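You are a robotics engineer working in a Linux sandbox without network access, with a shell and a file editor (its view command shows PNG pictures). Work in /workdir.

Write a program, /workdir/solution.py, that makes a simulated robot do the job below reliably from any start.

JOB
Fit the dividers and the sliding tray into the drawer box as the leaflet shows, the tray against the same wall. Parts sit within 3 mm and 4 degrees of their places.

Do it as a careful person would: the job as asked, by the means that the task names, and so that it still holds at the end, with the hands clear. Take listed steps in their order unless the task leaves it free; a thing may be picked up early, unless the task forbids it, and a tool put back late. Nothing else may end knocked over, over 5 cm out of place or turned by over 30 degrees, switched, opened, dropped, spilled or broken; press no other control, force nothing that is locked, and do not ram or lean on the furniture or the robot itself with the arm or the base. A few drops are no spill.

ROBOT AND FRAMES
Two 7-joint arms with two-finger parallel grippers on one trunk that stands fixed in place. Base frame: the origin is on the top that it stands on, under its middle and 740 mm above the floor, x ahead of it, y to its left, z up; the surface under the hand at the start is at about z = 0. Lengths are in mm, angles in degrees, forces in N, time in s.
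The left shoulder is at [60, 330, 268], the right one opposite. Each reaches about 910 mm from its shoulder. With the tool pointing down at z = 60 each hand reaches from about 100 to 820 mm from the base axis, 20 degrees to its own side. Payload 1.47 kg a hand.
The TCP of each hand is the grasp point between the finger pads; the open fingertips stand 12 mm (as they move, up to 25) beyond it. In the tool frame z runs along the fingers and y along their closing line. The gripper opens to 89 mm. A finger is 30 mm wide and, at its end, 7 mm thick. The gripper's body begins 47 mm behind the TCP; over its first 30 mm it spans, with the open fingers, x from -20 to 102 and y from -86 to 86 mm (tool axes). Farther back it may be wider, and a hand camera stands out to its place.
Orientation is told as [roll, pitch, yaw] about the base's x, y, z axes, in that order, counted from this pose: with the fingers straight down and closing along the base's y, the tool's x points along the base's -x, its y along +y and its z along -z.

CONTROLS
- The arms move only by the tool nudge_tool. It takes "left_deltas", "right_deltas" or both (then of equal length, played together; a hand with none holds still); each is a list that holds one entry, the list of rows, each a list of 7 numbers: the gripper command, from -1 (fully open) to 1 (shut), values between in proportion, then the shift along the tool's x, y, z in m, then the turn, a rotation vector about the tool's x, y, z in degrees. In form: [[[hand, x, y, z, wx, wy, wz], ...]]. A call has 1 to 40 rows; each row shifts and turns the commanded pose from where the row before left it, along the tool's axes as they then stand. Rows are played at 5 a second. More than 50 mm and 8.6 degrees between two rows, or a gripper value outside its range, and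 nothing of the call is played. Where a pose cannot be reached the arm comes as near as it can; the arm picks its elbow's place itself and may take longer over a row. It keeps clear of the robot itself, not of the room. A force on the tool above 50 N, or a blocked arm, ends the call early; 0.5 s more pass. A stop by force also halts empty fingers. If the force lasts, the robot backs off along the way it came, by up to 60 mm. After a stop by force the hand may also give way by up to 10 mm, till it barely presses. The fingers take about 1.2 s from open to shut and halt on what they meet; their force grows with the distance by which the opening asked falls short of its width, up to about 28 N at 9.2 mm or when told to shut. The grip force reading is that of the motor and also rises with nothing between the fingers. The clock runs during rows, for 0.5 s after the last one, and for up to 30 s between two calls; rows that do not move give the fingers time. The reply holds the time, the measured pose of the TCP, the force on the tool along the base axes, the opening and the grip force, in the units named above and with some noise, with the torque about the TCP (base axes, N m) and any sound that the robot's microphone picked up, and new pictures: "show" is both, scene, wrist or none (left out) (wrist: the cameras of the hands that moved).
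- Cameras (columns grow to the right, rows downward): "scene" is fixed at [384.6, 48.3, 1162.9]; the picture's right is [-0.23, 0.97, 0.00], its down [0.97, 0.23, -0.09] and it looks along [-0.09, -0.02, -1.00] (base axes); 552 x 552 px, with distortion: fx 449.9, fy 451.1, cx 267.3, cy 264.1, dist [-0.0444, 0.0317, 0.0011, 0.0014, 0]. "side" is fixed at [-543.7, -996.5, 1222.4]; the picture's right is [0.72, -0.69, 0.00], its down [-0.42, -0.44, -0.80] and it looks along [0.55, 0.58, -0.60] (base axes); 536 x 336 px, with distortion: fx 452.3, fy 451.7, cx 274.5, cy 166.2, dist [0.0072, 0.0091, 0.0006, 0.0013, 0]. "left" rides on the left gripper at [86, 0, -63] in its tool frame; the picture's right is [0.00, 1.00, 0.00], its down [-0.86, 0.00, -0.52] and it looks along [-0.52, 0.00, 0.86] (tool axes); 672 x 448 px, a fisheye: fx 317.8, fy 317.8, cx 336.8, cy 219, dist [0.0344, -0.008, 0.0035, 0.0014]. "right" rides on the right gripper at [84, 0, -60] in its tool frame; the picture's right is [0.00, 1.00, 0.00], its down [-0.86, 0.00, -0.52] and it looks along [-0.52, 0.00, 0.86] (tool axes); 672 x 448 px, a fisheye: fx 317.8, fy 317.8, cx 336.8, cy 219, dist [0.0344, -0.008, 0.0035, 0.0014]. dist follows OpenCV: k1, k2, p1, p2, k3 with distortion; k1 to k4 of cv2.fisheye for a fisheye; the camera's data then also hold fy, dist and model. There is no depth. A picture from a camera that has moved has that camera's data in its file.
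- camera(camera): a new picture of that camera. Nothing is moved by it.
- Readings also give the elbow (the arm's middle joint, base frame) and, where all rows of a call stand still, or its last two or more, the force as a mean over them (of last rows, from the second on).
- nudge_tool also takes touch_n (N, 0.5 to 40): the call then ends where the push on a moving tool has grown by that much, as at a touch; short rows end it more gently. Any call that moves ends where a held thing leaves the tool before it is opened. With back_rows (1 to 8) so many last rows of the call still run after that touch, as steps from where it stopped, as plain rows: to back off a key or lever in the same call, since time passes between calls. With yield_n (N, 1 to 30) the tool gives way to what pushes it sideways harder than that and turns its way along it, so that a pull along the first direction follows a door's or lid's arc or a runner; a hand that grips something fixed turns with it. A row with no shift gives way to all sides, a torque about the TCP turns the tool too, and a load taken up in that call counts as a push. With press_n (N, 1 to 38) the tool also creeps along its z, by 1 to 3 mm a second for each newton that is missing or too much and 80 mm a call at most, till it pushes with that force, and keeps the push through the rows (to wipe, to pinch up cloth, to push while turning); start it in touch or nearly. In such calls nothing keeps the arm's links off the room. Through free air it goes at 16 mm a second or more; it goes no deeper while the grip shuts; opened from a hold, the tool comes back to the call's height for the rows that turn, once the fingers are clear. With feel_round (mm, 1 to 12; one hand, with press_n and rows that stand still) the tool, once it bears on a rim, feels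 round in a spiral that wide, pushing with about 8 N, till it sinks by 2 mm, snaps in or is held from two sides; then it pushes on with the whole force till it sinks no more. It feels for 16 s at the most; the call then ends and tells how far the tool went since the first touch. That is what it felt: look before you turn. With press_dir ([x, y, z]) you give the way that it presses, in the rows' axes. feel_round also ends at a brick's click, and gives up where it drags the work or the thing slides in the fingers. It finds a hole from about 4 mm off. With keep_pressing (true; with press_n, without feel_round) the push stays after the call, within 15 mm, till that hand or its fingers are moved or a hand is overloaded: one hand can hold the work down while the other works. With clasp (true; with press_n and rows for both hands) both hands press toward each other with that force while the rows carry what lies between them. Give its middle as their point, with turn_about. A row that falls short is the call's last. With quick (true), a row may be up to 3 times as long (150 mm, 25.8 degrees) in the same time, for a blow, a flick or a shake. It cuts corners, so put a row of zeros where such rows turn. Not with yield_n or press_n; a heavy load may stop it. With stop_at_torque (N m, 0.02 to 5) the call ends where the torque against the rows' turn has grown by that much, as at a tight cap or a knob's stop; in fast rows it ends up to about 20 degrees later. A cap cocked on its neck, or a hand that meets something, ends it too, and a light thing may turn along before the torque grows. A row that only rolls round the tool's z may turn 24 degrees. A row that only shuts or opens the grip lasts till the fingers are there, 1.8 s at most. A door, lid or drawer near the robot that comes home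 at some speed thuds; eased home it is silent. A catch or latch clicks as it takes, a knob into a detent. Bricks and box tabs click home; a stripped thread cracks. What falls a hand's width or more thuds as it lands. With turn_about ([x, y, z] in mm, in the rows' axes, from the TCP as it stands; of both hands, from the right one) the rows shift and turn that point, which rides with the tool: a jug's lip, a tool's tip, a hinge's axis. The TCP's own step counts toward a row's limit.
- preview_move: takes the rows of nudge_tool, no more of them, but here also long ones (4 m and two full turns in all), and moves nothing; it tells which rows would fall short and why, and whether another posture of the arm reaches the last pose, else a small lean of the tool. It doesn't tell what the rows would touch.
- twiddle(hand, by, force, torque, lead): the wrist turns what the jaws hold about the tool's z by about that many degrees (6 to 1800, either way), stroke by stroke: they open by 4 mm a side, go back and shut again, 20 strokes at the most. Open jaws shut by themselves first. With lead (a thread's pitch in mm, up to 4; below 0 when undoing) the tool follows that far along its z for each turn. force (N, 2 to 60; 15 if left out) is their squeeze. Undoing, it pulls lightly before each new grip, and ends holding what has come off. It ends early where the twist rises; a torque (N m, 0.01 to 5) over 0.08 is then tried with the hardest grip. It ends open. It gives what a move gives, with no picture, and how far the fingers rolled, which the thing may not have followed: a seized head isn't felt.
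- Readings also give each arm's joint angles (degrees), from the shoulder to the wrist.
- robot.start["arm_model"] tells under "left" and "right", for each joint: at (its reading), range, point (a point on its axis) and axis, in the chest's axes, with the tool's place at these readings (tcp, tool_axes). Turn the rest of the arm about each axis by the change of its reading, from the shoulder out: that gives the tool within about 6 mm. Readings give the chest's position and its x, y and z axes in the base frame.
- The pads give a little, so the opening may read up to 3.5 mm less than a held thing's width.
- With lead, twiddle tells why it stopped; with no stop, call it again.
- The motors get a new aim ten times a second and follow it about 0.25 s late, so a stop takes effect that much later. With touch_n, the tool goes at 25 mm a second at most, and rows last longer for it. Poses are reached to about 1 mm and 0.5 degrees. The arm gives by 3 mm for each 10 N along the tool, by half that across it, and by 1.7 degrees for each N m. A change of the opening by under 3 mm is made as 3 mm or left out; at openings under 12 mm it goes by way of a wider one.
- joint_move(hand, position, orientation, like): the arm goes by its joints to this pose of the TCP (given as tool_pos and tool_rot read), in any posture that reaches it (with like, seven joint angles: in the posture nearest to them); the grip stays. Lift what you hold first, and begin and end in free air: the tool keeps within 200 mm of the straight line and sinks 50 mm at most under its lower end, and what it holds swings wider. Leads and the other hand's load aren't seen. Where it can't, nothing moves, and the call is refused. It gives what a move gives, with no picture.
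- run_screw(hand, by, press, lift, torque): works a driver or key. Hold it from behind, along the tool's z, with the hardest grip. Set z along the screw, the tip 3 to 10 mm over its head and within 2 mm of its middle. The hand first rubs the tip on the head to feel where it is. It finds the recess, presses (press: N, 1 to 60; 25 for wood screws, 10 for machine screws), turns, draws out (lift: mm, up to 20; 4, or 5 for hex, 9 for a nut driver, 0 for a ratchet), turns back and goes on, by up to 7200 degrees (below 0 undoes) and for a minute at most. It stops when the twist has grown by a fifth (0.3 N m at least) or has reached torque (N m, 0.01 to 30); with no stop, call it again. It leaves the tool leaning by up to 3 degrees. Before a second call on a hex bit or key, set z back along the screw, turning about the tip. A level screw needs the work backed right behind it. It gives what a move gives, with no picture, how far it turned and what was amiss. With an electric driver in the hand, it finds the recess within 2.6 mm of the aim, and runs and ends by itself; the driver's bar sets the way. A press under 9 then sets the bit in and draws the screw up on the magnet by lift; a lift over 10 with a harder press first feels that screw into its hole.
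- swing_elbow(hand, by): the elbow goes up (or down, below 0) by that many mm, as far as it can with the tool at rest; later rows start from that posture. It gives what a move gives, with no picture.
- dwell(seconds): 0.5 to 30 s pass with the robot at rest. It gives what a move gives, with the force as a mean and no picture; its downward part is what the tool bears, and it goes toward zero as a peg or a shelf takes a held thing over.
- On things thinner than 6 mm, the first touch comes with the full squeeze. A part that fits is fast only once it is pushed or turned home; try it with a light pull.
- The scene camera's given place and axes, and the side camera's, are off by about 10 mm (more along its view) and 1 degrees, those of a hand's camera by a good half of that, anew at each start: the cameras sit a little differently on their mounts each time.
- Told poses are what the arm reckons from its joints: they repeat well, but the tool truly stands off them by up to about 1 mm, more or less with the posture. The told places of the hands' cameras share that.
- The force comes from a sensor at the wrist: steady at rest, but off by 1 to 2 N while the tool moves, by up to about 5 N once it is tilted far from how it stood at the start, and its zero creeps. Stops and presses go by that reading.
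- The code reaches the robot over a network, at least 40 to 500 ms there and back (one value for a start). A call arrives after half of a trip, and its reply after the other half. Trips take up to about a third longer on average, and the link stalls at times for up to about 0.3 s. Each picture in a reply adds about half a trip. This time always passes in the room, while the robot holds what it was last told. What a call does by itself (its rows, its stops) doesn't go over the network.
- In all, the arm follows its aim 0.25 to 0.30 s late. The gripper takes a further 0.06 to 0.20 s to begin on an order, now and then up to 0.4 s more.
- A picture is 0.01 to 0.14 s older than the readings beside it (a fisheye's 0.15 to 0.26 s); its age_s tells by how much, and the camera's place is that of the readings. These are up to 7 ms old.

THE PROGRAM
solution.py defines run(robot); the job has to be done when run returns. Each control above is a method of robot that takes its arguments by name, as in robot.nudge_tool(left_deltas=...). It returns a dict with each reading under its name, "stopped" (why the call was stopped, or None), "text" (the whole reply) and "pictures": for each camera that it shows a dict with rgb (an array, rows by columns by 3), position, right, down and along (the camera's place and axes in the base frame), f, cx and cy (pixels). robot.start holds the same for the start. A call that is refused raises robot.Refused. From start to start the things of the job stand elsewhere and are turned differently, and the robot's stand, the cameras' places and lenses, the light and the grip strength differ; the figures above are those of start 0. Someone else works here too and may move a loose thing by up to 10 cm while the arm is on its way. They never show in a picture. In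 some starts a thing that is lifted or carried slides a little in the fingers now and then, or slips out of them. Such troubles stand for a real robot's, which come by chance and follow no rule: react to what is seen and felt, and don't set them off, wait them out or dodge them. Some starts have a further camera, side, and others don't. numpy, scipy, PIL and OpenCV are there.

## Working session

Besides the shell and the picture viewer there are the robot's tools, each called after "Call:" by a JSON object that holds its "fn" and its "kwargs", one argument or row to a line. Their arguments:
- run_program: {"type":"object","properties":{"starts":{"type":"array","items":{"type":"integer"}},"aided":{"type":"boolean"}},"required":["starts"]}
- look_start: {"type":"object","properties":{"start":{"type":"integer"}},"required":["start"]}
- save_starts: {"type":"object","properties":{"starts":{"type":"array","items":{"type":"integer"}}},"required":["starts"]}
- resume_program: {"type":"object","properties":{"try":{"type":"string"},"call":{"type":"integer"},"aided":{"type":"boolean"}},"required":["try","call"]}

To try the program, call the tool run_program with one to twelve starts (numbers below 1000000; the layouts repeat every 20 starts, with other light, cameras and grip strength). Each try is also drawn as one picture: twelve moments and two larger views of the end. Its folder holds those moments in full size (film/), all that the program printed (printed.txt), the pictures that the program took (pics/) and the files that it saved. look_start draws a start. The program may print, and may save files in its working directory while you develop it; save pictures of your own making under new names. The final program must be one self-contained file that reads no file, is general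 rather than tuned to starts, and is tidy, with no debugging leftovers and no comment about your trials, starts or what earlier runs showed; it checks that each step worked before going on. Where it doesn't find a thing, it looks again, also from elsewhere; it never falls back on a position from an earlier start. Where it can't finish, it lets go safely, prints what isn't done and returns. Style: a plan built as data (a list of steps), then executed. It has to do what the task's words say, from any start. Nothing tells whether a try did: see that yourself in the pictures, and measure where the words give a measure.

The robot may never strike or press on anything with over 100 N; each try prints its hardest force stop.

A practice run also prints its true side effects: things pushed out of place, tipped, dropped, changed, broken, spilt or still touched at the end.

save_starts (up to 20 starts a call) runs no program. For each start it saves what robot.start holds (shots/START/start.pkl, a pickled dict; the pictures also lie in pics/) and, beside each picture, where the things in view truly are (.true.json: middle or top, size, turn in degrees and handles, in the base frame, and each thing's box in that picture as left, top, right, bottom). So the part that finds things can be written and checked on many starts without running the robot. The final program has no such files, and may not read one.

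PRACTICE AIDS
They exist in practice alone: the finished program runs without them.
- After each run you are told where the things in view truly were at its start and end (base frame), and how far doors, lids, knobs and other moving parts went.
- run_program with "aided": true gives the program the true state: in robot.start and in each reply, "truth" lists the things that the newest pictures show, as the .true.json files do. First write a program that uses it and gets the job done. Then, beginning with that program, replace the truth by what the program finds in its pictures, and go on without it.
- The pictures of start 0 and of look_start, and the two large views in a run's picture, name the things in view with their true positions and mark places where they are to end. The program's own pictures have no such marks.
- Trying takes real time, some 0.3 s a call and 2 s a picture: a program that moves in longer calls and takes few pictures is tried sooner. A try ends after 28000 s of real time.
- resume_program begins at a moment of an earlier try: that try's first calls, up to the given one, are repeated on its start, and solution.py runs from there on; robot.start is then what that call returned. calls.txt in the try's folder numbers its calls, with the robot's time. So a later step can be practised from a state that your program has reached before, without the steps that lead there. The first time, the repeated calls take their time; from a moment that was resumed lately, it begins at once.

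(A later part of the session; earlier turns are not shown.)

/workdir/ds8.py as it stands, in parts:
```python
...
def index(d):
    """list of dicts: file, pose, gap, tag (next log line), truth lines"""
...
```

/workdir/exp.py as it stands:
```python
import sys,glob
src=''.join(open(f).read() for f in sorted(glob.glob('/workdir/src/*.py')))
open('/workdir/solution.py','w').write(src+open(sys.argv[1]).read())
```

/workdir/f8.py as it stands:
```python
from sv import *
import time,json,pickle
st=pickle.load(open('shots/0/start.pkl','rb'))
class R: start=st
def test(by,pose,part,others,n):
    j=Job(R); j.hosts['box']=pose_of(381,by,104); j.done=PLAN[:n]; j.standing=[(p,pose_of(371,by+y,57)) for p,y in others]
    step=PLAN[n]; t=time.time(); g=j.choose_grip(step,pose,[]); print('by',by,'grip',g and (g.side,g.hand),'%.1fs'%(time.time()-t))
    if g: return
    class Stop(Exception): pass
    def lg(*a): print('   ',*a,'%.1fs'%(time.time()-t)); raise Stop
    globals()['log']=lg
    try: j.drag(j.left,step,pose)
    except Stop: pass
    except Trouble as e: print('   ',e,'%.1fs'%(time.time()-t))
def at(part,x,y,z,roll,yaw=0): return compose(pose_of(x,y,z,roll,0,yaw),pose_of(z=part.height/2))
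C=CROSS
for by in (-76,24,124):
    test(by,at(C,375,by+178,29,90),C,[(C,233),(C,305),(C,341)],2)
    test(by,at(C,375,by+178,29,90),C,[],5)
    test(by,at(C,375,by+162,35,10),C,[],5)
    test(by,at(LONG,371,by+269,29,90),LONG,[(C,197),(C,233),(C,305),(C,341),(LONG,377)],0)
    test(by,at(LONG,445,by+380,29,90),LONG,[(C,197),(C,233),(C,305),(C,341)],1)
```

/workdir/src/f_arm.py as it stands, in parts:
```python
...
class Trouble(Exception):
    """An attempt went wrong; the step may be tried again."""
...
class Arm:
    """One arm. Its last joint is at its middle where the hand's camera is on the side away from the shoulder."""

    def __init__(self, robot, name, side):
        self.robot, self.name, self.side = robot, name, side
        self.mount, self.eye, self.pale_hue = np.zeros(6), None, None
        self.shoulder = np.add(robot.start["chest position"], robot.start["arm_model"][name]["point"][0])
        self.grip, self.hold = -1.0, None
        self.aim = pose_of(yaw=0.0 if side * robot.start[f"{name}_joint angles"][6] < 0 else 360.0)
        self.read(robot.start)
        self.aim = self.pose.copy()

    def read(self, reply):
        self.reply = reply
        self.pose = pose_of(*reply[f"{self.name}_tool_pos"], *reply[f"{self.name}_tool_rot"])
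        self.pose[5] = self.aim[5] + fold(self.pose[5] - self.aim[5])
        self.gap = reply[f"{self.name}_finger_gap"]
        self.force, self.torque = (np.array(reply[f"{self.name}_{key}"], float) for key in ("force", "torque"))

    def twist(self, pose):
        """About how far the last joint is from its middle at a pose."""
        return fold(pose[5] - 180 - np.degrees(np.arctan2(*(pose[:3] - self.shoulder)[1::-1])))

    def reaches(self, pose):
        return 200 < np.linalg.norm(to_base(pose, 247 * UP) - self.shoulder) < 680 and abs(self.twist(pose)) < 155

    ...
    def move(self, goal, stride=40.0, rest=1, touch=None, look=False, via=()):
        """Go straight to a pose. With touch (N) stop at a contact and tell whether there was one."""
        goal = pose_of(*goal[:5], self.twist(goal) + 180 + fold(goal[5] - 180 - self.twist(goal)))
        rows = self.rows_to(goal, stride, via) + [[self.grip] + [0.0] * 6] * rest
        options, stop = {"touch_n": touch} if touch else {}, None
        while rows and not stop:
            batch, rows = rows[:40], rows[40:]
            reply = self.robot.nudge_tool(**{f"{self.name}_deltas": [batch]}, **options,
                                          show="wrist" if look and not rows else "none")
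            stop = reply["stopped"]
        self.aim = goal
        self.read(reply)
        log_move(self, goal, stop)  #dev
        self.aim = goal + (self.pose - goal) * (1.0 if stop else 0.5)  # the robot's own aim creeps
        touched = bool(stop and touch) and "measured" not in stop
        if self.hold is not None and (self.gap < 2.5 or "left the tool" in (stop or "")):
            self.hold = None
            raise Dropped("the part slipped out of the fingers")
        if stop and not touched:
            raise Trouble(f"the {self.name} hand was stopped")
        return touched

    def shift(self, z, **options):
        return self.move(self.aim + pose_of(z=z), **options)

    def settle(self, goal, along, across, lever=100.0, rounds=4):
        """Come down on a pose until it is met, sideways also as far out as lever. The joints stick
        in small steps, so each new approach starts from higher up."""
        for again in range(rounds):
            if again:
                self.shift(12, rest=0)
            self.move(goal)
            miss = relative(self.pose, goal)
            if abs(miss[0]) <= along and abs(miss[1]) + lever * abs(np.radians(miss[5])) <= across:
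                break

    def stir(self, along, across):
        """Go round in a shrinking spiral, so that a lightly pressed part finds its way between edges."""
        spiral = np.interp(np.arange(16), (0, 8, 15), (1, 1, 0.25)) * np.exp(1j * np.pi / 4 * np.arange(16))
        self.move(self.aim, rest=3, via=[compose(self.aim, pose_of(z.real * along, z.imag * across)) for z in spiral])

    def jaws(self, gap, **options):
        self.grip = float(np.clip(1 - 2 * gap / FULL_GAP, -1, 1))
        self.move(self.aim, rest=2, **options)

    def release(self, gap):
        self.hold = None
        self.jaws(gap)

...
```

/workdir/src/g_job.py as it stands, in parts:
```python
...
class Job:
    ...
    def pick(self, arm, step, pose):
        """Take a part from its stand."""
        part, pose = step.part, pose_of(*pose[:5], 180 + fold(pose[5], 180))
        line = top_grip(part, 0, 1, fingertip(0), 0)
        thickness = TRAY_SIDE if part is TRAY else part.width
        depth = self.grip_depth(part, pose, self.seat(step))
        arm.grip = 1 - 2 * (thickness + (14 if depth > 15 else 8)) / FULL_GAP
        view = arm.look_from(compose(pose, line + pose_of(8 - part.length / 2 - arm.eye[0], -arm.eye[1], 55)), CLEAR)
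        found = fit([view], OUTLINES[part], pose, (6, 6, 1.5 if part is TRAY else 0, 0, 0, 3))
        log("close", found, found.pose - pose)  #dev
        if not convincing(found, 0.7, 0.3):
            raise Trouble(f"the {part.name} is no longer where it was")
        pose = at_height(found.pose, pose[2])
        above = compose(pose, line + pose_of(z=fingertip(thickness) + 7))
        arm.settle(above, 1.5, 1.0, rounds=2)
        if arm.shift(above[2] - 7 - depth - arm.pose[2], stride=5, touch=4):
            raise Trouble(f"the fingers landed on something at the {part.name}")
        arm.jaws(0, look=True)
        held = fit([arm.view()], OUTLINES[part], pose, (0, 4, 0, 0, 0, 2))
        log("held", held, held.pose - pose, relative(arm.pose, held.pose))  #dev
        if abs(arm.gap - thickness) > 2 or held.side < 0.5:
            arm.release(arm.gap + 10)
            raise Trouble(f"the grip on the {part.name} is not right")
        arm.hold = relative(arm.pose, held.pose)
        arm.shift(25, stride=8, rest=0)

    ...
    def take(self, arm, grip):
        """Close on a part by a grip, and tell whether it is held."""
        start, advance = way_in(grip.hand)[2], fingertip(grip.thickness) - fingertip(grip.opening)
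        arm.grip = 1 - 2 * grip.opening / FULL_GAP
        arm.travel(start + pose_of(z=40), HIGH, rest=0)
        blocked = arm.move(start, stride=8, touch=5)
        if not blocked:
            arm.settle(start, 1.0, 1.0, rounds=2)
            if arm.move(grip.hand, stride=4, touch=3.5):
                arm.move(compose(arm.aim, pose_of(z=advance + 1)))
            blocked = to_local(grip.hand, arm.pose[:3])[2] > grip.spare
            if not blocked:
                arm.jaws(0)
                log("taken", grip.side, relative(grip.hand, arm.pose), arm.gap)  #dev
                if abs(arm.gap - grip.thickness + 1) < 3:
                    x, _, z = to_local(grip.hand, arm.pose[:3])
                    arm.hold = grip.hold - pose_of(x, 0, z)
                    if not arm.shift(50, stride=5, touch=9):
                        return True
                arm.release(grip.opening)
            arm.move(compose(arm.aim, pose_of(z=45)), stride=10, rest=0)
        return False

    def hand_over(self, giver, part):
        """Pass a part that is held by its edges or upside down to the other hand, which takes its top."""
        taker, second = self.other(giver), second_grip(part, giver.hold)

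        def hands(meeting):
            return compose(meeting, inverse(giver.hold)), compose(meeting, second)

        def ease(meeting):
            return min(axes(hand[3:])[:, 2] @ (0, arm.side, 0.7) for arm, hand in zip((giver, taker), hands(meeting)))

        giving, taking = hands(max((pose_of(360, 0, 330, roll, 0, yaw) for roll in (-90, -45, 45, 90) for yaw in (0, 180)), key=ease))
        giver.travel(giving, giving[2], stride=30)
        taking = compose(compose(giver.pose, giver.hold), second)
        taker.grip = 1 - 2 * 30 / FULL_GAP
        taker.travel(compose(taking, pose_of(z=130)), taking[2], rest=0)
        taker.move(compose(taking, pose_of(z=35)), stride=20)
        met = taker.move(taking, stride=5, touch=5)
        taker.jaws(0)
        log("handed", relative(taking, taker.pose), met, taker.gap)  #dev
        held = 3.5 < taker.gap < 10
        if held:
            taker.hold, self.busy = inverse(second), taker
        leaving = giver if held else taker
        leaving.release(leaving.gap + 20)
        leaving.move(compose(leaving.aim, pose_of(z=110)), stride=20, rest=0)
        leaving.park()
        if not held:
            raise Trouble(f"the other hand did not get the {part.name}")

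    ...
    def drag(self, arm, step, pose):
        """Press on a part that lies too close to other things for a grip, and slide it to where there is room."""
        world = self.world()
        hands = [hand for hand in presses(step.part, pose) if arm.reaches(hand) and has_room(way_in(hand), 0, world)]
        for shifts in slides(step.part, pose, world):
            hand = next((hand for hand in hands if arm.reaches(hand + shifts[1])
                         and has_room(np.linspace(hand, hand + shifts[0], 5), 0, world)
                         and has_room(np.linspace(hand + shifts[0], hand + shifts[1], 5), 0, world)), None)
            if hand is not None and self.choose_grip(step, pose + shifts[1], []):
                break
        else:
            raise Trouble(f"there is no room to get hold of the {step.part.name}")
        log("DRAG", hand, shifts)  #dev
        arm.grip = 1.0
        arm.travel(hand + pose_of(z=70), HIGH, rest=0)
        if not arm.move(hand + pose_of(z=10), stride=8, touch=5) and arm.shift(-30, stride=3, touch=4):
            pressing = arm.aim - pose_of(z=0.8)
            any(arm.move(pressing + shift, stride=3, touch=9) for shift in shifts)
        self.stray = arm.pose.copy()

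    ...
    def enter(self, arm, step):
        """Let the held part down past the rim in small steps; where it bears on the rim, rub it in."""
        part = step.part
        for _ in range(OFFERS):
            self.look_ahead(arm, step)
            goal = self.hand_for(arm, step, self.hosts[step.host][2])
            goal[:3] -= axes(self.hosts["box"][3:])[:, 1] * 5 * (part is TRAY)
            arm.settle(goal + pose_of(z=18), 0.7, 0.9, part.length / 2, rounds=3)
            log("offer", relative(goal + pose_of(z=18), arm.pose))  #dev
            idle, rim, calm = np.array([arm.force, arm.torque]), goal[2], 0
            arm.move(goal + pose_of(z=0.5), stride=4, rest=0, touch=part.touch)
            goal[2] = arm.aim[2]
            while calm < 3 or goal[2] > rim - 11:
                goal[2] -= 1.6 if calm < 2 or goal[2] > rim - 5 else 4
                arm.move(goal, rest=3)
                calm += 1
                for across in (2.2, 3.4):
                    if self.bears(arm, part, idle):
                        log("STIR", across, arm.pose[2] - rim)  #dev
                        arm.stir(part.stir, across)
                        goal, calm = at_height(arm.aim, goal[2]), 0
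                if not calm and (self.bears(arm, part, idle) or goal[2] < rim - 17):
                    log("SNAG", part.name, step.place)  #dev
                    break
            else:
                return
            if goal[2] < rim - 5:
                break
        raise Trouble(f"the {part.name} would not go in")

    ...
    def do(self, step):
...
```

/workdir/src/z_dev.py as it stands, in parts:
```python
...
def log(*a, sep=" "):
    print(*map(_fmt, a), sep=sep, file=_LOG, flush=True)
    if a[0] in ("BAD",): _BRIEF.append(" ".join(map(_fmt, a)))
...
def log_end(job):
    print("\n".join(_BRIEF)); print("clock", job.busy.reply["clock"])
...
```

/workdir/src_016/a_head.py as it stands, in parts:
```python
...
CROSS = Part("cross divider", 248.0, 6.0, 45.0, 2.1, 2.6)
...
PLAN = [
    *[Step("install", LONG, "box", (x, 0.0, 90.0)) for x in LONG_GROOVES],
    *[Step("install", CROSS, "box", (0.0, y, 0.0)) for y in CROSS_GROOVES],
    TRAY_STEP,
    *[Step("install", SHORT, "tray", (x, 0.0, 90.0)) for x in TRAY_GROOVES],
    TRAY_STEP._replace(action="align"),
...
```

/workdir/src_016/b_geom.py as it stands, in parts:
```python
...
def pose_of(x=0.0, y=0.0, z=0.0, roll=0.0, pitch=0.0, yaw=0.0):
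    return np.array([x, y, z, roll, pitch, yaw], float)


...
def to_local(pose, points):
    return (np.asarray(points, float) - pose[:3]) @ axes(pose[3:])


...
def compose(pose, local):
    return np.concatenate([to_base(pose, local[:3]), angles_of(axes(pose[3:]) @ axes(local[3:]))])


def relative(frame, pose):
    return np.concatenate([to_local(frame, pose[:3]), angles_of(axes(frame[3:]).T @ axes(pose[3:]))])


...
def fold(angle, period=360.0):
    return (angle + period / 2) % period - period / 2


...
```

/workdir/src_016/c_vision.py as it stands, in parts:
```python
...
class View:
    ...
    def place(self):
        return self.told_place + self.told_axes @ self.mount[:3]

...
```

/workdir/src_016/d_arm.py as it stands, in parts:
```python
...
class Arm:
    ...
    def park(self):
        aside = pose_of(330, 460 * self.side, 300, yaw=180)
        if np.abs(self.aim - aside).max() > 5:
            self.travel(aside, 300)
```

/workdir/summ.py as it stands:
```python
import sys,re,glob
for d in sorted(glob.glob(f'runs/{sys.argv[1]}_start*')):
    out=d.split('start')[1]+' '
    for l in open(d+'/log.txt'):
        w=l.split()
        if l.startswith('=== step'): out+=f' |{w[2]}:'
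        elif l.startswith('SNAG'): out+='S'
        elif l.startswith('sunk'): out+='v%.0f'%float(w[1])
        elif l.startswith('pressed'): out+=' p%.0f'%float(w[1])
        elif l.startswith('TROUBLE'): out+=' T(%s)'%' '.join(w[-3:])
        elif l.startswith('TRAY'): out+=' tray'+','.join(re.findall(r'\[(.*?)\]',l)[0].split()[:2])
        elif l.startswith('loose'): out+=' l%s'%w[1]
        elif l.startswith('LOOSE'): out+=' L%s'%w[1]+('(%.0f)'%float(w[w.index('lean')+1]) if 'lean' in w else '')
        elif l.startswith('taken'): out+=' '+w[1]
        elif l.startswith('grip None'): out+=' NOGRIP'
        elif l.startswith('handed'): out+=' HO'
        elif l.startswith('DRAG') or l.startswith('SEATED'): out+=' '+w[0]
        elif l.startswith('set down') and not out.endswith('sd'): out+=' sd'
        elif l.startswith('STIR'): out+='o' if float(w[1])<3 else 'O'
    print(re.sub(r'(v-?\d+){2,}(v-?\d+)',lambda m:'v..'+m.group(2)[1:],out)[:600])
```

```bash
cd /workdir; sed -i "s/globals()\['log'\]=lg/import sv; sv.log=lg/" f8.py; OMP_NUM_THREADS=1 python3 f8.py
```

```text
by -76 grip None 3.6s
    DRAG [375. 102.  57.   0.   0. -90.] (array([ 0., 15.,  0.,  0.,  0.,  0.]), array([-40.,  15.,   0.,   0.,   0.,   0.])) 19.6s
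by -76 grip None 3.6s
    DRAG [375. 102.  57.   0.   0. -90.] (array([ 0., 28.,  0.,  0.,  0.,  0.]), array([ 0., 28.,  0.,  0.,  0.,  0.])) 8.3s
by -76 grip None 6.1s
    DRAG [375.    92.09  82.68   0.     0.    90.  ] (array([ 0., 28.,  0.,  0.,  0.,  0.]), array([ 0., 28.,  0.,  0.,  0.,  0.])) 12.6s
by -76 grip ('edges', array([227.  , 193.  ,  40.68,   0.  ,   0.  , 180.  ])) 0.8s
by -76 grip None 2.6s
    DRAG [445. 304.  57.   0.   0.  90.] (array([ 0., 15.,  0.,  0.,  0.,  0.]), array([ 0., 15.,  0.,  0.,  0.,  0.])) 2.8s
by 24 grip None 2.9s
    DRAG [375. 202.  57.   0.   0. -90.] (array([ 0., 28.,  0.,  0.,  0.,  0.]), array([-40.,  28.,   0.,   0.,   0.,   0.])) 21.7s
by 24 grip None 2.9s
    DRAG [375. 202.  57.   0.   0. -90.] (array([ 0., 28.,  0.,  0.,  0.,  0.]), array([ 0., 28.,  0.,  0.,  0.,  0.])) 6.5s
by 24 grip None 5.0s
    DRAG [375.   192.09  82.68   0.     0.    90.  ] (array([ 0., 28.,  0.,  0.,  0.,  0.]), array([ 0., 28.,  0.,  0.,  0.,  0.])) 10.0s
by 24 grip ('edges', array([231.28, 293.  ,  40.15,   0.  , -14.  , 180.  ])) 1.2s
by 24 grip None 2.6s
    DRAG [445. 404.  57.   0.   0.  90.] (array([ 0., 15.,  0.,  0.,  0.,  0.]), array([ 0., 15.,  0.,  0.,  0.,  0.])) 2.7s
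by 124 grip None 2.5s
    DRAG [375. 302.  57.   0.   0. -90.] (array([ 0., 28.,  0.,  0.,  0.,  0.]), array([-70.,  28.,   0.,   0.,   0.,   0.])) 32.8s
by 124 grip None 2.6s
    DRAG [375. 302.  57.   0.   0. -90.] (array([ 0., 28.,  0.,  0.,  0.,  0.]), array([ 0., 28.,  0.,  0.,  0.,  0.])) 6.0s
by 124 grip None 3.6s
    DRAG [375.   292.09  82.68   0.     0.    90.  ] (array([ 0., 28.,  0.,  0.,  0.,  0.]), array([ 0., 28.,  0.,  0.,  0.,  0.])) 7.4s
by 124 grip ('edges', array([231.28, 393.  ,  40.15,   0.  , -14.  , 180.  ])) 1.3s
by 124 grip None 3.1s
    DRAG [445. 504.  57.   0.   0.  90.] (array([ 0., 15.,  0.,  0.,  0.,  0.]), array([ 0., 15.,  0.,  0.,  0.,  0.])) 3.3s
```

```bash
cd /workdir; cat > ex/e23.py <<'E'
ATTEMPTS = 4
def run(robot):
    job = Job(robot); job.done = PLAN[:N]; job.stray = job.left.pose.copy()
    log("=== step", N, PLAN[N])
    print(job.do(PLAN[N]))
    job.busy.park(); log_end(job)
N = 2
E
python3 exp.py ex/e23.py
```

```text
(no output)
```

Call:
{"fn": "resume_program", "kwargs": {
  "try": "017_start157",
  "call": 135,
  "aided": true
}}

```text
start 157: the program ran to its end; ended at 1347 s after 281 calls; force stops 0; side effects: none; picture: runs/018_start157/film.png
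truly, at the start (base frame, mm): long divider middle [371.0, 193.0, 35.0], turned 0.0 degrees; long divider middle [371.0, 301.0, 35.0], turned 0.0 degrees; cross divider middle [371.0, 121.0, 35.0], turned 0.0 degrees; cross divider middle [371.0, 157.0, 35.0], turned 0.0 degrees; cross divider middle [371.0, 229.0, 35.0], turned 0.0 degrees; cross divider middle [371.0, 265.0, 35.0], turned 0.0 degrees; sliding tray middle [327.0, -317.0, 30.0], turned 91.0 degrees; tray divider middle [301.0, -414.0, 27.0], turned 0.0 degrees; tray divider middle [441.0, -414.0, 27.0], turned 0.0 degrees; tray divider middle [371.0, -454.0, 27.0], turned 0.0 degrees; drawer box middle [371.0, -76.0, 62.0], turned -90.0 degrees; drawer leaflet middle [643.0, -358.0, 133.0], turned -89.0 degrees; drawer kit board middle [371.0, -76.0, 13.0], turned -90.0 degrees; carton leaflet middle [676.0, 95.0, 133.0], turned 90.0 degrees
truly, at the end (base frame, mm): long divider middle [343.0, -75.0, 43.0], turned -90.0 degrees; long divider middle [423.0, -76.0, 43.0], turned -90.0 degrees; cross divider middle [378.0, 131.0, 29.0], turned 0.0 degrees; cross divider middle [371.0, 157.0, 35.0], turned 0.0 degrees; cross divider middle [354.0, 416.0, 23.0], turned 0.0 degrees; cross divider middle [380.0, 169.0, 47.0], turned 0.0 degrees; sliding tray middle [328.0, -317.0, 30.0], turned 91.0 degrees; tray divider middle [302.0, -414.0, 27.0], turned 0.0 degrees; tray divider middle [442.0, -414.0, 27.0], turned 0.0 degrees; tray divider middle [372.0, -454.0, 27.0], turned 0.0 degrees; drawer leaflet middle [643.0, -358.0, 133.0], turned -89.0 degrees
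cross divider: the cross divider does not go down
cross divider: the part slipped out of the fingers
cross divider: the cross divider could not be got hold of
cross divider: the cross divider could not be got hold of
False

clock 1347.0
```

```bash
cd /workdir; python3 summ.py 018; grep -v "^  \." runs/018_start157/log.txt | cut -c1-200 | head -70
```

```text
157  |2: l0.79 L0.80(1) topv..59 T(not go down) sd l0.72 L0.72(0) top T(of the fingers) l0.81 L0.78(90) NOGRIP DRAG l0.76 L0.78(90) NOGRIP DRAG l0.81 L0.77(90) NOGRIP DRAG l0.82 L0.78(92) NOGRIP DRAG T(got hold of) l0.82 L0.79(90) NOGRIP DRAG l0.83 L0.79(89) NOGRIP DRAG l0.81 L0.80(90) NOGRIP DRAG l0.77 L0.73(91) NOGRIP DRAG T(got hold of)
=== step 2 Step(action='install', part=Part(name='cross divider', length=248.0, width=6.0, height=45.0, stir=2.1, touch=2.6), host='box', place=(0.0, -84.0, 0.0))
box seen [377.6  -68.55 101.42   0.31  -0.23   0.07] 0.95 0.92
sighting [377.4  -69.15 101.72   0.2   -0.17   0.01] 0.95 0.95
sighting [377.04 -69.34 101.7    0.41  -0.22   0.01] 0.98 1.00
sighting [377.28 -69.47 101.69   0.29  -0.22   0.03] 1.00 1.00
sighting [379.56 -67.86 102.02   0.26  -0.27   0.03] 1.00 0.99
sighting [379.32 -68.17 102.02   0.3   -0.27   0.02] 1.00 0.99
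sighting [381.22 -84.9  102.38   0.07   0.29  -0.06] 0.98 0.95
calibrated [383.28 -76.12 104.     0.     0.     0.23] 0.98 0.98 [ 5.2  -4.69 -4.84 -0.15  0.38 -0.02]
    cross divider [371.74 157.41  57.89   0.     0.     0.2 ] 1.00 0.50 True False
    cross divider [371.45 229.21  57.67   0.     0.     0.19] 0.98 0.50 True False
    cross divider [370.79 265.14  57.3    0.     0.     0.23] 0.99 0.42 True False
    cross divider [443.09 157.7   57.88   0.     0.     0.23] 0.76 0.33 True True
    cross divider [311.19 264.94  56.97   0.     0.     0.25] 0.75 0.17 True True
    cross divider [434.53 265.4   57.25   0.     0.     0.21] 0.80 0.00 True True
    cross divider [439.02 229.43  57.63   0.     0.     0.18] 0.79 0.00 True True
    cross divider [308.52 157.21  57.96   0.     0.     0.21] 0.74 0.00 True True
loose 0.79 [ 376.14   79.37   28.4   -90.65    0.1  -179.97] lean 90.65 err [ 1.13 -0.13 -0.34] 0.00 90
LOOSE 0.80 [371.67 229.1   57.48   0.93   0.32   0.24] lean 0.98 err [ 0.54  0.46 -0.02] 0.00 0
grip Grip(side='top', hand=array([ 371.71,  228.99,   64.42,   -0.93,   -0.32, -179.76]), hold=array([ 0.  ,  0.  , -6.94,  0.  ,  0.  ,  0.  ]), thickness=6.0, opening=22.0, spare=np.float64(11.0), p
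taken top [-0.08  0.28  0.58 -0.07  0.22  0.16] 5.90
TRUE held cross divider [  0.55   0.55 -29.6 ] hold [ 0.08  0.   -7.53  0.    0.    0.  ] 0.00 0
TRUE host sliding tray [328.0, -317.0, 30.0] 91.00
TRUE host drawer box [373.0, -76.0, 62.0] -90.00
host box [382.57 -75.43 103.54   0.     0.     0.22] 1.00 1.00 [-0.71  0.69 -0.46  0.    0.   -0.02]
offer [-19.32 -50.26  24.97  -0.1    0.    -0.02]
probe [ 0.1 -0.   0.2] [-0.01  0.02  0.  ]
probe [ 0.1 -0.   0.2] [-0.01  0.02  0.  ]
probe [0.  0.2 0. ] [-0.05 -0.01 -0.  ]
probe [0.  0.2 0. ] [-0.05 -0.01 -0.  ]
probe [0.  0.2 0.3] [-0.05 -0.01 -0.  ]
probe [0.  0.2 0.3] [-0.05 -0.01 -0.  ]
probe [ 0.   0.2 -0.1] [-0.05  0.   -0.  ]
probe [ 0.   0.2 -0.1] [-0.05  0.   -0.  ]
probe [0.  0.2 0. ] [-0.05  0.   -0.  ]
probe [0.  0.2 0. ] [-0.05  0.   -0.  ]
probe [ 0.3  0.3 -0.1] [-0.07  0.05  0.  ]
probe [ 0.3  0.3 -0.1] [-0.07  0.05  0.  ]
probe [0.2 0.1 0.1] [-0.02  0.02  0.  ]
probe [0.2 0.1 0.1] [-0.02  0.02  0.  ]
probe [0.1 0.2 0.3] [-0.04  0.02  0.  ]
probe [0.1 0.2 0.3] [-0.04  0.02  0.  ]
probe [0.3 0.2 0. ] [-0.05  0.05  0.  ]
probe [0.3 0.2 0. ] [-0.05  0.05  0.  ]
probe [-0.1  0.1  0.2] [-0.03 -0.02 -0.  ]
probe [-0.1  0.1  0.2] [-0.03 -0.02 -0.  ]
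probe [ 0.4 -0.  -0. ] [-0.01  0.06  0.  ]
probe [ 0.4 -0.  -0. ] [-0.01  0.06  0.  ]
probe [ 0.1 -0.1 -0. ] [0.02 0.02 0.  ]
probe [ 0.1 -0.1 -0. ] [0.02 0.02 0.  ]
probe [-0.1  0.4  0.4] [-0.09 -0.03 -0.  ]
probe [-0.1  0.4  0.4] [-0.09 -0.03 -0.  ]
probe [0.  0.1 0.2] [-0.04 -0.01 -0.  ]
probe [0.  0.1 0.2] [-0.04 -0.01 -0.  ]
probe [ 0.  -0.   0.5] [ 0.   -0.01 -0.  ]
probe [ 0.  -0.   0.5] [ 0.   -0.01 -0.  ]
probe [0.1 0.1 0.4] [-0.03  0.02  0.  ]
probe [0.1 0.1 0.4] [-0.03  0.02  0.  ]
probe [0.2 0.4 0.7] [-0.08  0.03  0.  ]
probe [0.2 0.4 0.7] [-0.08  0.03  0.  ]
probe [0.4 0.1 0.2] [-0.02  0.08  0.  ]
probe [0.4 0.1 0.2] [-0.02  0.08  0.  ]
probe [-0.1  0.1  0.2] [-0.03 -0.03 -0.  ]
probe [-0.1  0.1  0.2] [-0.03 -0.03 -0.  ]
sunk 81.47
sunk 78.57
sunk 59.07
sunk 59.47
sunk 58.97
sunk 59.27
```

```bash
cd /workdir; grep -n -m1 "^offer" runs/018_start157/log.txt; awk '/^taken/{f=1} f{print; n++} n>22{exit}' runs/018_start157/log.txt | cut -c1-210; echo; awk '/^DRAG/{f=1} f{print; n++} n>9{exit}' runs/018_start157/log.txt | cut -c1-230; grep "^LOOSE" runs/018_start157/log.txt | cut -c1-150
```

```text
67:offer [-19.32 -50.26  24.97  -0.1    0.    -0.02]
taken top [-0.08  0.28  0.58 -0.07  0.22  0.16] 5.90
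  . l [371.78 228.8  114.86  -1.01  -0.16 180.41] err [0.02 0.6  0.14 0.01 0.06 0.19] f [ 0.  -0.4 -0.7] [ 0.06  0.01 -0.01] gap 5.90 t 461.20  
  . l [371.79 229.1  186.53  -1.    -0.13 180.51] err [-0.39 -0.7  -0.23 -0.1  -0.07  0.09] f [ 0.7 -0.5 -0.9] [ 0.09  0.11 -0.01] gap 5.90 t 462.90  
TRUE held cross divider [  0.55   0.55 -29.6 ] hold [ 0.08  0.   -7.53  0.    0.    0.  ] 0.00 0
TRUE host sliding tray [328.0, -317.0, 30.0] 91.00
TRUE host drawer box [373.0, -76.0, 62.0] -90.00
  . l [ 406.81 -160.02  186.53    0.      0.    180.23] err [-5.21 51.52  0.07 -0.1  -0.1  -0.03] f [ 0.5 -0.3 -1.2] [ 0.05  0.09 -0.01] gap 5.90 t 466.50 PIC 
host box [382.57 -75.43 103.54   0.     0.     0.22] 1.00 1.00 [-0.71  0.69 -0.46  0.    0.   -0.02]
  . l [ 382.97 -159.43  174.53    0.      0.    180.22] err [18.53 51.03 12.47 -0.1   0.   -0.02] f [ 0.4 -0.4 -1. ] [ 0.07  0.07 -0.01] gap 5.90 t 467.90  
  . l [ 392.24 -133.91  192.76   -0.05    0.    180.21] err [ 9.56 24.61  6.74 -0.05  0.   -0.11] f [ 0.2 -0.3 -0.8] [ 0.05  0.04 -0.02] gap 5.90 t 469.60  
  . l [ 382.97 -159.43  174.53    0.      0.    180.22] err [19.13 50.33 24.97 -0.1   0.   -0.02] f [ 0.  -0.3 -0.9] [ 0.06  0.02 -0.02] gap 5.90 t 470.80  
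  . l [ 392.54 -134.26  199.01   -0.05    0.    180.21] err [ 9.56 25.16  0.49 -0.05  0.   -0.01] f [ 0.3 -0.1 -0.9] [ 0.02  0.07 -0.02] gap 5.90 t 472.00  
  . l [ 382.97 -159.43  174.53    0.      0.    180.22] err [19.13 50.33 24.97 -0.1   0.   -0.02] f [ 0.2 -0.1 -1. ] [ 0.02  0.04 -0.02] gap 5.90 t 473.20  
offer [-19.32 -50.26  24.97  -0.1    0.    -0.02]
  . l [ 382.97 -159.43  157.03    0.      0.    180.22] err [19.13 50.33 42.47 -0.1   0.   -0.02] f [ 0.1 -0.4 -0.8] [ 0.07  0.03 -0.02] gap 5.90 t 474.40  
  . l [ 382.97 -159.43  176.66    0.      0.    180.22] err [19.13 50.33 22.84 -0.1   0.   -0.02] f [ 0.1 -0.1 -0.8] [ 0.03  0.03 -0.02] gap 5.90 t 475.60  
probe [ 0.1 -0.   0.2] [-0.01  0.02  0.  ]
probe [ 0.1 -0.   0.2] [-0.01  0.02  0.  ]
  . l [ 382.97 -159.43  175.06    0.      0.    180.22] err [19.13 50.33 24.44 -0.1   0.   -0.02] f [ 0.2 -0.3 -1. ] [ 0.06  0.05 -0.02] gap 5.90 t 476.70  
probe [0.  0.2 0. ] [-0.05 -0.01 -0.  ]
probe [0.  0.2 0. ] [-0.05 -0.01 -0.  ]
  . l [ 382.97 -159.43  173.46    0.      0.    180.22] err [19.13 50.33 26.04 -0.1   0.   -0.02] f [ 0.2 -0.3 -0.7] [ 0.06  0.05 -0.02] gap 5.90 t 477.90  
probe [0.  0.2 0.3] [-0.05 -0.01 -0.  ]

DRAG [376.16 102.07  57.29   0.     0.   -89.82] (array([-0.09, 28.  ,  0.  ,  0.  ,  0.  ,  0.  ]), array([-0.09, 28.  ,  0.  ,  0.  ,  0.  ,  0.  ]))
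  . l [406.29 131.45 264.     0.     0.1  269.95] err [ 0.41  0.45 -0.1  -0.2  -0.1   0.05] f [ 0.6  0.1 -0.4] [0.01 0.08 0.  ] gap 38.30 t 722.10  
  . l [376.16 102.07 264.     0.     0.   270.18] err [-0.26  0.13 -0.1  -0.1   0.   -0.18] f [ 1.  -0.2  0.3] [ 0.04  0.16 -0.01] gap 0.00 t 723.50  
  . l [376.16 102.07 127.29   0.     0.   270.18] err [-0.06  0.33 -0.09  0.2   0.   -0.18] f [ 0.8 -0.2 -0.3] [0.02 0.13 0.  ] gap 0.00 t 725.50  
  . l [376.16 102.07  67.29   0.     0.   270.18] err [ 0.34 -0.27 -0.19  0.1   0.1   0.22] f [ 0.5  0.1 -0.2] [-0.02  0.09  0.  ] gap 0.00 t 729.10  
  . l [376.33 101.93  37.19   0.05   0.05 270.29] err [ 0.97  0.07 19.21  0.05  0.05  0.21] f [ 0.5 -0.2  0.7] [ 0.06  0.13 -0.01] gap 0.00 t 731.10  stopped in row 5 (left hand): the force on the tool changed by as much as was as
  . l [377.21 130.    55.6    0.1    0.1  270.5 ] err [-0.71 -0.4   0.7   0.   -0.1   0.  ] f [-0.4 -2.2  3.1] [0.  0.1 0. ] gap 0.00 t 734.30  
  . l [377.21 130.    55.6    0.1    0.1  270.5 ] err [-0.71 -0.3   0.6   0.   -0.1   0.  ] f [ 0.  -2.2  3. ] [0.01 0.11 0.  ] gap 0.00 t 735.70  
  . r [ 330. -460.  300.    0.    0.  180.] err [-0.5 -0.2  0.3  0.  -0.2 70. ] f [-0.2 -0.1  0.3] [ 0.01 -0.05 -0.03] gap 88.80 t 736.90  
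  . l [376.86 129.85 264.     0.1    0.05 270.5 ] err [-0.16  0.85 -1.4  -0.1   0.05 -0.1 ] f [ 0.7 -0.5 -0.3] [ 0.1   0.12 -0.01] gap 88.80 t 739.10  
LOOSE 0.80 [371.67 229.1   57.48   0.93   0.32   0.24] lean 0.98 err [ 0.54  0.46 -0.02] 0.00 0
LOOSE 0.72 [372.11 265.53  57.4   -0.38  -0.28   0.31] lean 0.47 err [ 1.23  0.38 -0.1 ] 0.00 0
LOOSE 0.78 [376.24  79.56  29.29  89.95  -0.17   0.18] lean 89.95 err [0.17 0.06 0.26] 0.00 90
LOOSE 0.78 [376.47  83.41  29.28  89.72  -0.22   0.07] lean 89.72 err [ 0.45 -0.09  0.17] 0.00 90
LOOSE 0.77 [ 377.08   83.47   29.26  -89.68    0.21 -179.96] lean 89.68 err [ 1.07 -0.03  0.14] 0.00 90
LOOSE 0.78 [ 377.34   83.56   28.38  -91.6     0.1  -179.96] lean 91.60 err [0.32 0.05 0.01] 0.00 90
LOOSE 0.79 [378.08  83.37  29.23  90.38  -0.06   0.04] lean 90.38 err [ 1.07 -0.13  0.38] 0.00 90
LOOSE 0.79 [ 378.62   83.62   29.8   -88.73    0.11 -179.86] lean 88.73 err [0.57 0.11 0.3 ] 0.00 90
LOOSE 0.80 [ 378.96   84.99   29.09  -89.67    0.13 -179.83] lean 89.67 err [ 0.89  0.49 -0.04] 0.00 90
LOOSE 0.73 [378.54 103.84  28.93  90.91  -0.16   0.13] lean 90.91 err [ 0.49 -0.66  0.29] 0.00 90
```

View /workdir/runs/018_start157/film.png

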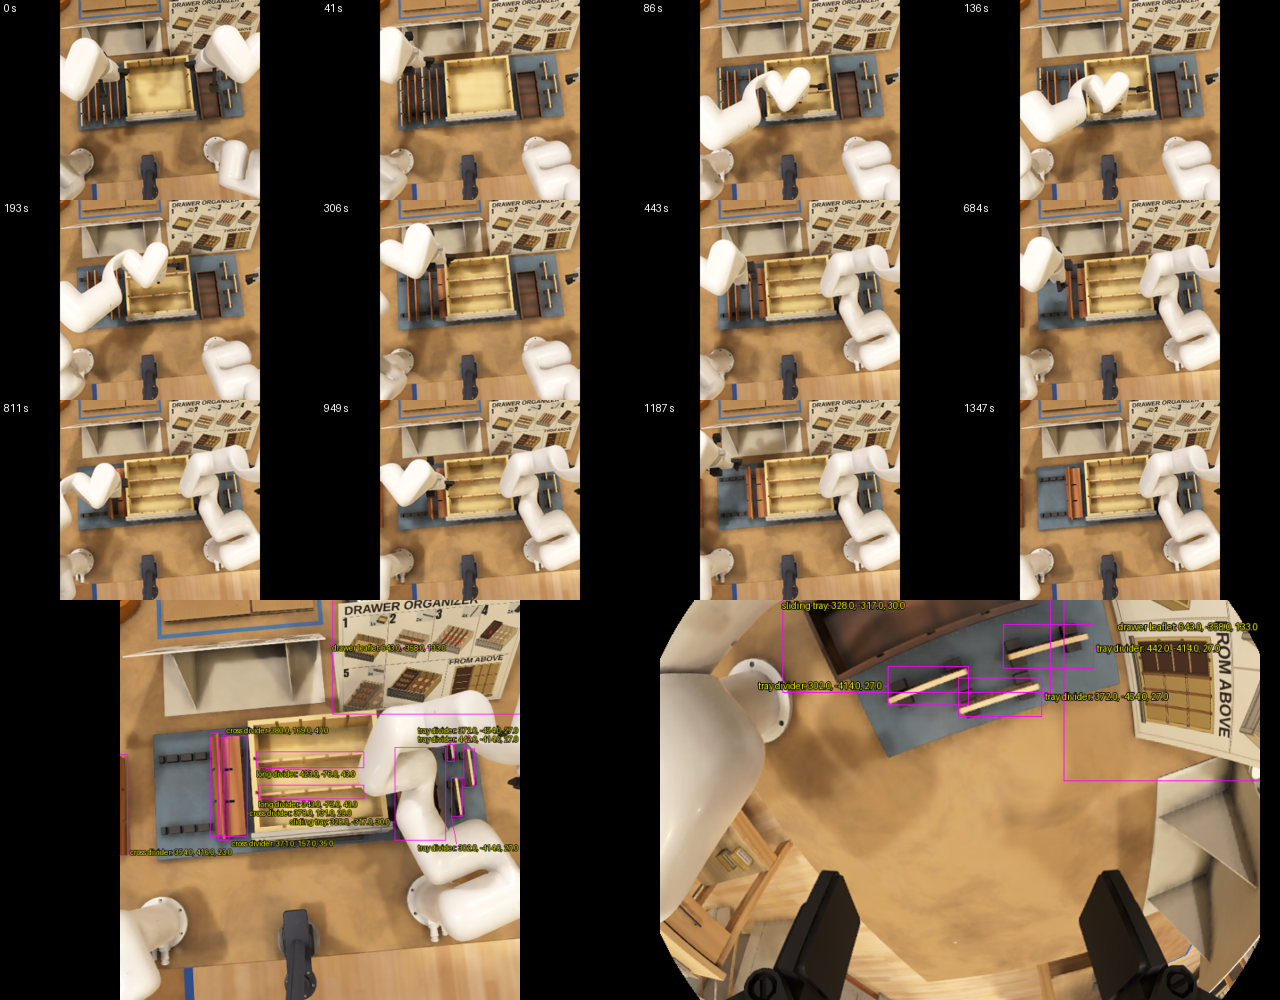

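```bash
cd /workdir; awk '/^DRAG/{n=0;print substr($0,1,60)} {n++} n>=6 && n<=8 && /^  \. l/{print substr($0,1,170)}' runs/018_start157/log.txt | tail -n 32
```

```text
DRAG [376.16 102.07  57.29   0.     0.   -89.82] (array([-0.
  . l [376.33 101.93  37.19   0.05   0.05 270.29] err [ 0.97  0.07 19.21  0.05  0.05  0.21] f [ 0.5 -0.2  0.7] [ 0.06  0.13 -0.01] gap 0.00 t 731.10  stopped in row 5 (le
  . l [377.21 130.    55.6    0.1    0.1  270.5 ] err [-0.71 -0.4   0.7   0.   -0.1   0.  ] f [-0.4 -2.2  3.1] [0.  0.1 0. ] gap 0.00 t 734.30  
  . l [377.21 130.    55.6    0.1    0.1  270.5 ] err [-0.71 -0.3   0.6   0.   -0.1   0.  ] f [ 0.  -2.2  3. ] [0.01 0.11 0.  ] gap 0.00 t 735.70  
DRAG [376.43 105.93  57.28   0.     0.   -89.93] (array([-0.
  . l [376.42 106.16  37.24  -0.05   0.   270.09] err [ 0.28 -0.36 19.06 -0.05  0.    0.01] f [-0.1 -0.3  0.4] [0.08 0.06 0.  ] gap 0.00 t 816.80  stopped in row 6 (left 
  . l [376.66 133.8   55.5   -0.1    0.   270.1 ] err [-0.06 -0.6   0.7   0.   -0.2  -0.1 ] f [ 0.  -1.7  2.6] [-0.02  0.05 -0.02] gap 0.00 t 820.00  
  . l [376.66 133.8   55.5   -0.1    0.   270.1 ] err [ 0.24  0.1   0.7   0.   -0.2  -0.1 ] f [-0.2 -1.9  2.6] [-0.02  0.07 -0.02] gap 0.00 t 821.40  
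DRAG [377.06 105.99  57.26   0.     0.   -89.96] (array([-0.
  . l [377.18 106.05  37.28   0.05   0.1  270.07] err [ 0.62  0.45 18.92  0.05  0.    0.03] f [0.2 0.2 0.6] [-0.05  0.09 -0.02] gap 0.00 t 901.00  stopped in row 6 (left 
  . l [377.78 134.5   55.4    0.1    0.1  270.1 ] err [-0.08 -0.6   1.   -0.1  -0.2  -0.1 ] f [-0.6 -0.9  3.6] [-0.14  0.03 -0.01] gap 0.00 t 904.20  
  . l [377.78 134.5   55.4    0.1    0.1  270.1 ] err [ 0.12  0.3   0.8  -0.1  -0.2  -0.1 ] f [-0.4 -1.5  3.3] [-0.1   0.06 -0.02] gap 0.00 t 905.70  
DRAG [377.31 105.97  57.64   0.     0.   -89.96] (array([-0.
  . l [377.51 105.88  37.62  -0.05   0.05 270.02] err [-0.01 -0.08 18.58 -0.05  0.05 -0.02] f [-0.2  0.6  1.3] [-0.05  0.04 -0.01] gap 0.00 t 985.90  stopped in row 6 (le
  . l [377.48 133.8   55.4   -0.1    0.1  270.  ] err [-0.18 -0.9   0.9   0.   -0.2   0.  ] f [ 0.1 -1.5  3.3] [-0.08  0.04  0.  ] gap 0.00 t 989.10  
  . l [377.48 133.8   55.4   -0.1    0.1  270.  ] err [ 0.02 -0.2   0.8   0.   -0.2   0.  ] f [-0.4 -1.4  3.7] [-0.11  0.04 -0.01] gap 0.00 t 990.50  
DRAG [378.06 105.85  57.53   0.     0.   -89.96] (array([-0.
  . l [378.18 105.93  37.57  -0.05   0.   270.02] err [ 0.02  0.27 18.73 -0.05  0.   -0.02] f [-0.9  0.5  1.1] [-0.09 -0.08  0.  ] gap 0.00 t 1076.70  stopped in row 6 (l
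  . l [378.18 134.2   55.5   -0.1    0.   270.  ] err [ 0.42 -0.9   0.7   0.1  -0.1   0.  ] f [-0.5 -1.4  3.3] [-0.11 -0.03 -0.02] gap 0.00 t 1079.90  
  . l [378.18 134.2   55.5   -0.1    0.   270.  ] err [ 0.02  0.1   0.6   0.1  -0.1   0.  ] f [ 0.1 -1.5  3. ] [-0.08 -0.07  0.  ] gap 0.00 t 1081.30  
DRAG [378.56 106.18  57.8    0.     0.   -89.86] (array([-0.
  . l [378.58 105.84  37.7    0.    -0.1  270.22] err [ 0.42 -0.34 18.6   0.    0.    0.08] f [-1.   1.   1.2] [-0.06 -0.05  0.  ] gap 0.00 t 1163.90  stopped in row 6 (l
  . l [378.93 133.5   55.5    0.    -0.1  270.3 ] err [ 0.07 -0.4   0.7   0.1  -0.2   0.1 ] f [-0.3 -0.9  3.4] [-0.06 -0.03 -0.02] gap 0.00 t 1167.10  
  . l [378.93 133.5   55.5    0.    -0.1  270.3 ] err [ 0.17 -0.4   0.8   0.1   0.2  -0.4 ] f [-1.4 -0.4  3.8] [-0.11 -0.06 -0.01] gap 0.00 t 1168.50  
DRAG [378.88 107.51  57.09   0.     0.   -89.83] (array([-0.
  . l [378.84 107.65  37.25   0.    -0.1  270.28] err [ 0.56 -0.25 19.15  0.1  -0.2   0.12] f [-0.5  0.5  0.6] [-0.06 -0.03 -0.01] gap 0.00 t 1250.40  stopped in row 6 (l
  . l [379.32 135.4   55.6    0.1   -0.3  270.4 ] err [-0.12 -0.4   0.6   0.    0.    0.  ] f [-0.1 -1.3  3. ] [ 0.02 -0.05 -0.02] gap 0.00 t 1253.60  
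  . l [379.32 135.4   55.6    0.1   -0.3  270.4 ] err [-0.12 -0.4   0.6   0.    0.    0.  ] f [ 0.2 -0.7  2.5] [-0.07 -0.01 -0.02] gap 0.00 t 1255.00  
DRAG [378.48 126.29  57.64   0.     0.   -89.87] (array([-0.
  . l [378.39 126.04  37.52   0.05   0.05 270.12] err [ 0.41 -0.74 18.88  0.05  0.05 -0.02] f [-0.3  0.7  0.5] [-0.1  -0.05 -0.02] gap 0.00 t 1337.10  stopped in row 6 (l
  . l [378.77 140.3   55.6    0.1    0.1  270.1 ] err [ 0.23 -0.2   0.7   0.   -0.1   0.  ] f [-0.5 -0.3  2.5] [-0.13 -0.07 -0.01] gap 0.00 t 1339.50  
  . l [378.77 140.3   55.6    0.1    0.1  270.1 ] err [-0.07  0.3   0.7   0.1  -0.1   0.  ] f [ 0.3 -1.4  2.7] [-0.14 -0.11 -0.02] gap 0.00 t 1340.80  
```

```bash
cd /workdir; python3 - <<'E'
p='/workdir/src/f_arm.py'; s=open(p).read()
s=s.replace('''        self.aim = pose_of(yaw=0.0 if side * robot.start[f"{name}_joint angles"][6] < 0 else 360.0)
''','''        self.aim = pose_of(yaw=self.untwisted(robot.start[f"{name}_tool_pos"]) + side * robot.start[f"{name}_joint angles"][6])
''')
old=s[s.index("    def twist("):s.index("    def reaches")]
s=s.replace(old,'''    def untwisted(self, place):
        """The hand's yaw at a place with the last joint at about its middle."""
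        return 180 + np.degrees(np.arctan2(*(place[:3] - self.shoulder)[1::-1]))

    def twist(self, pose):
        return fold(pose[5] - self.untwisted(pose))

''')
s=s.replace("goal = pose_of(*goal[:5], self.twist(goal) + 180 + fold(goal[5] - 180 - self.twist(goal)))","goal = pose_of(*goal[:5], self.untwisted(goal) + self.twist(goal))")
s=s.replace('''        self.aim = goal + (self.pose - goal) * (1.0 if stop else 0.5)  # the robot's own aim creeps
''','''        miss = self.pose - goal
        self.aim = goal + miss * (1.0 if stop or np.abs(miss).max() > 6 else 0.5)  # the robot's own aim creeps
''')
old=s[s.index("    def settle("):s.index("    def stir")]
s=s.replace(old,'''    def settle(self, goal, along, across, lever=100.0, rounds=2):
        """Come down on a pose until it is met, sideways also as far out as lever, and tell whether it is
        in reach. The joints stick in small steps, so each new approach starts from higher up."""
        for again in range(rounds):
            if again:
                self.shift(12, rest=0)
            self.move(goal)
            miss = relative(self.pose, goal)
            if abs(miss[0]) <= along and abs(miss[1]) + lever * abs(np.radians(miss[5])) <= across:
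                break
        return np.abs(miss).max() < 3

''')
s=s.replace('''    """One arm. Its last joint is at its middle where the hand's camera is on the side away from the shoulder."""''','''    """One arm: where it is, where it is aimed, what it holds, and how its camera sits."""''')
open(p,'w').write(s)

p='/workdir/src/g_job.py'; s=open(p).read()
s=s.replace('''        arm.settle(above, 1.5, 1.0, rounds=2)
        if arm.shift(above[2] - 7 - depth - arm.pose[2], stride=5, touch=4):
            raise Trouble(f"the fingers landed on something at the {part.name}")''','''        if not arm.settle(above, 1.5, 1.0) or arm.shift(above[2] - 7 - depth - arm.pose[2], stride=5, touch=4):
            raise Trouble(f"the fingers did not get down round the {part.name}")''')
old=s[s.index("        blocked = arm.move(start, stride=8, touch=5)"):s.index("    def hand_over")]
s=s.replace(old,'''        if arm.move(start, stride=8, touch=5) or not arm.settle(start, 1.0, 1.0):
            return False
        if arm.move(grip.hand, stride=4, touch=3.5):
            arm.move(compose(arm.aim, pose_of(z=advance + 1)))
        if to_local(grip.hand, arm.pose[:3])[2] < grip.spare:
            arm.jaws(0)
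            log("taken", grip.side, relative(grip.hand, arm.pose), arm.gap)  #dev
            if abs(arm.gap - grip.thickness + 1) < 3:
                x, _, z = to_local(grip.hand, arm.pose[:3])
                arm.hold = grip.hold - pose_of(x, 0, z)
                if not arm.shift(50, stride=5, touch=9):
                    return True
            arm.release(grip.opening)
        arm.move(compose(arm.aim, pose_of(z=45)), stride=10, rest=0)
        return False

''')
s=s.replace('''            arm.settle(goal + pose_of(z=18), 0.7, 0.9, part.length / 2, rounds=3)
''','''            if not arm.settle(goal + pose_of(z=18), 0.7, 0.9, part.length / 2, rounds=3):
                raise Trouble(f"the place of the {part.name} is out of reach")
''')
s=s.replace('''            any(arm.move(pressing + shift, stride=3, touch=9) for shift in shifts)
''','''            arm.move(pressing + shifts[0], stride=30, rest=0)
            arm.move(pressing + shifts[1], stride=30, rest=0)
''')
open(p,'w').write(s)
E
cat > ex/e23.py <<'E'
ATTEMPTS = 4
def run(robot):
    job = Job(robot); job.done = PLAN[:N]; job.stray = job.left.pose.copy()
    by = BY
    job.standing = [(CROSS, pose_of(371, by + y, 57)) for y in (233, 305, 341)]
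    log("=== step", N, PLAN[N])
    print(job.do(PLAN[N]))
    job.busy.park(); log_end(job)
N, BY = 2, -76
E
python3 exp.py ex/e23.py; sed -n 1,200p src/f_arm.py | grep -n "twist"
```

```text
24:        self.aim = pose_of(yaw=self.untwisted(robot.start[f"{name}_tool_pos"]) + side * robot.start[f"{name}_joint angles"][6])
35:    def untwisted(self, place):
39:    def twist(self, pose):
40:        return fold(pose[5] - self.untwisted(pose))
43:        return 200 < np.linalg.norm(to_base(pose, 247 * UP) - self.shoulder) < 680 and abs(self.twist(pose)) < 155
59:        goal = pose_of(*goal[:5], self.untwisted(goal) + self.twist(goal))
```

Call:
{"fn": "resume_program", "kwargs": {
  "try": "017_start157",
  "call": 135,
  "aided": true
}}

```text
start 157: the program ran to its end; ended at 1006 s after 165 calls; force stops 0; side effects: none; picture: runs/019_start157/film.png
truly, at the start (base frame, mm): long divider middle [371.0, 193.0, 35.0], turned 0.0 degrees; long divider middle [371.0, 301.0, 35.0], turned 0.0 degrees; cross divider middle [371.0, 121.0, 35.0], turned 0.0 degrees; cross divider middle [371.0, 157.0, 35.0], turned 0.0 degrees; cross divider middle [371.0, 229.0, 35.0], turned 0.0 degrees; cross divider middle [371.0, 265.0, 35.0], turned 0.0 degrees; sliding tray middle [327.0, -317.0, 30.0], turned 91.0 degrees; tray divider middle [301.0, -414.0, 27.0], turned 0.0 degrees; tray divider middle [441.0, -414.0, 27.0], turned 0.0 degrees; tray divider middle [371.0, -454.0, 27.0], turned 0.0 degrees; drawer box middle [371.0, -76.0, 62.0], turned -90.0 degrees; drawer leaflet middle [643.0, -358.0, 133.0], turned -89.0 degrees; drawer kit board middle [371.0, -76.0, 13.0], turned -90.0 degrees; carton leaflet middle [676.0, 95.0,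 133.0], turned 90.0 degrees
truly, at the end (base frame, mm): long divider middle [342.0, -76.0, 43.0], turned -90.0 degrees; long divider middle [422.0, -76.0, 43.0], turned -90.0 degrees; cross divider middle [383.0, -160.0, 43.0], turned 0.0 degrees; cross divider middle [371.0, 157.0, 35.0], turned 0.0 degrees; cross divider middle [371.0, 229.0, 35.0], turned 0.0 degrees; cross divider middle [371.0, 265.0, 35.0], turned 0.0 degrees; sliding tray middle [328.0, -317.0, 30.0], turned 91.0 degrees; tray divider middle [302.0, -414.0, 27.0], turned 0.0 degrees; tray divider middle [442.0, -414.0, 27.0], turned 0.0 degrees; tray divider middle [372.0, -454.0, 27.0], turned 0.0 degrees; drawer leaflet middle [643.0, -358.0, 133.0], turned -89.0 degrees
cross divider: the cross divider could not be got hold of
True

clock 1006.1
```

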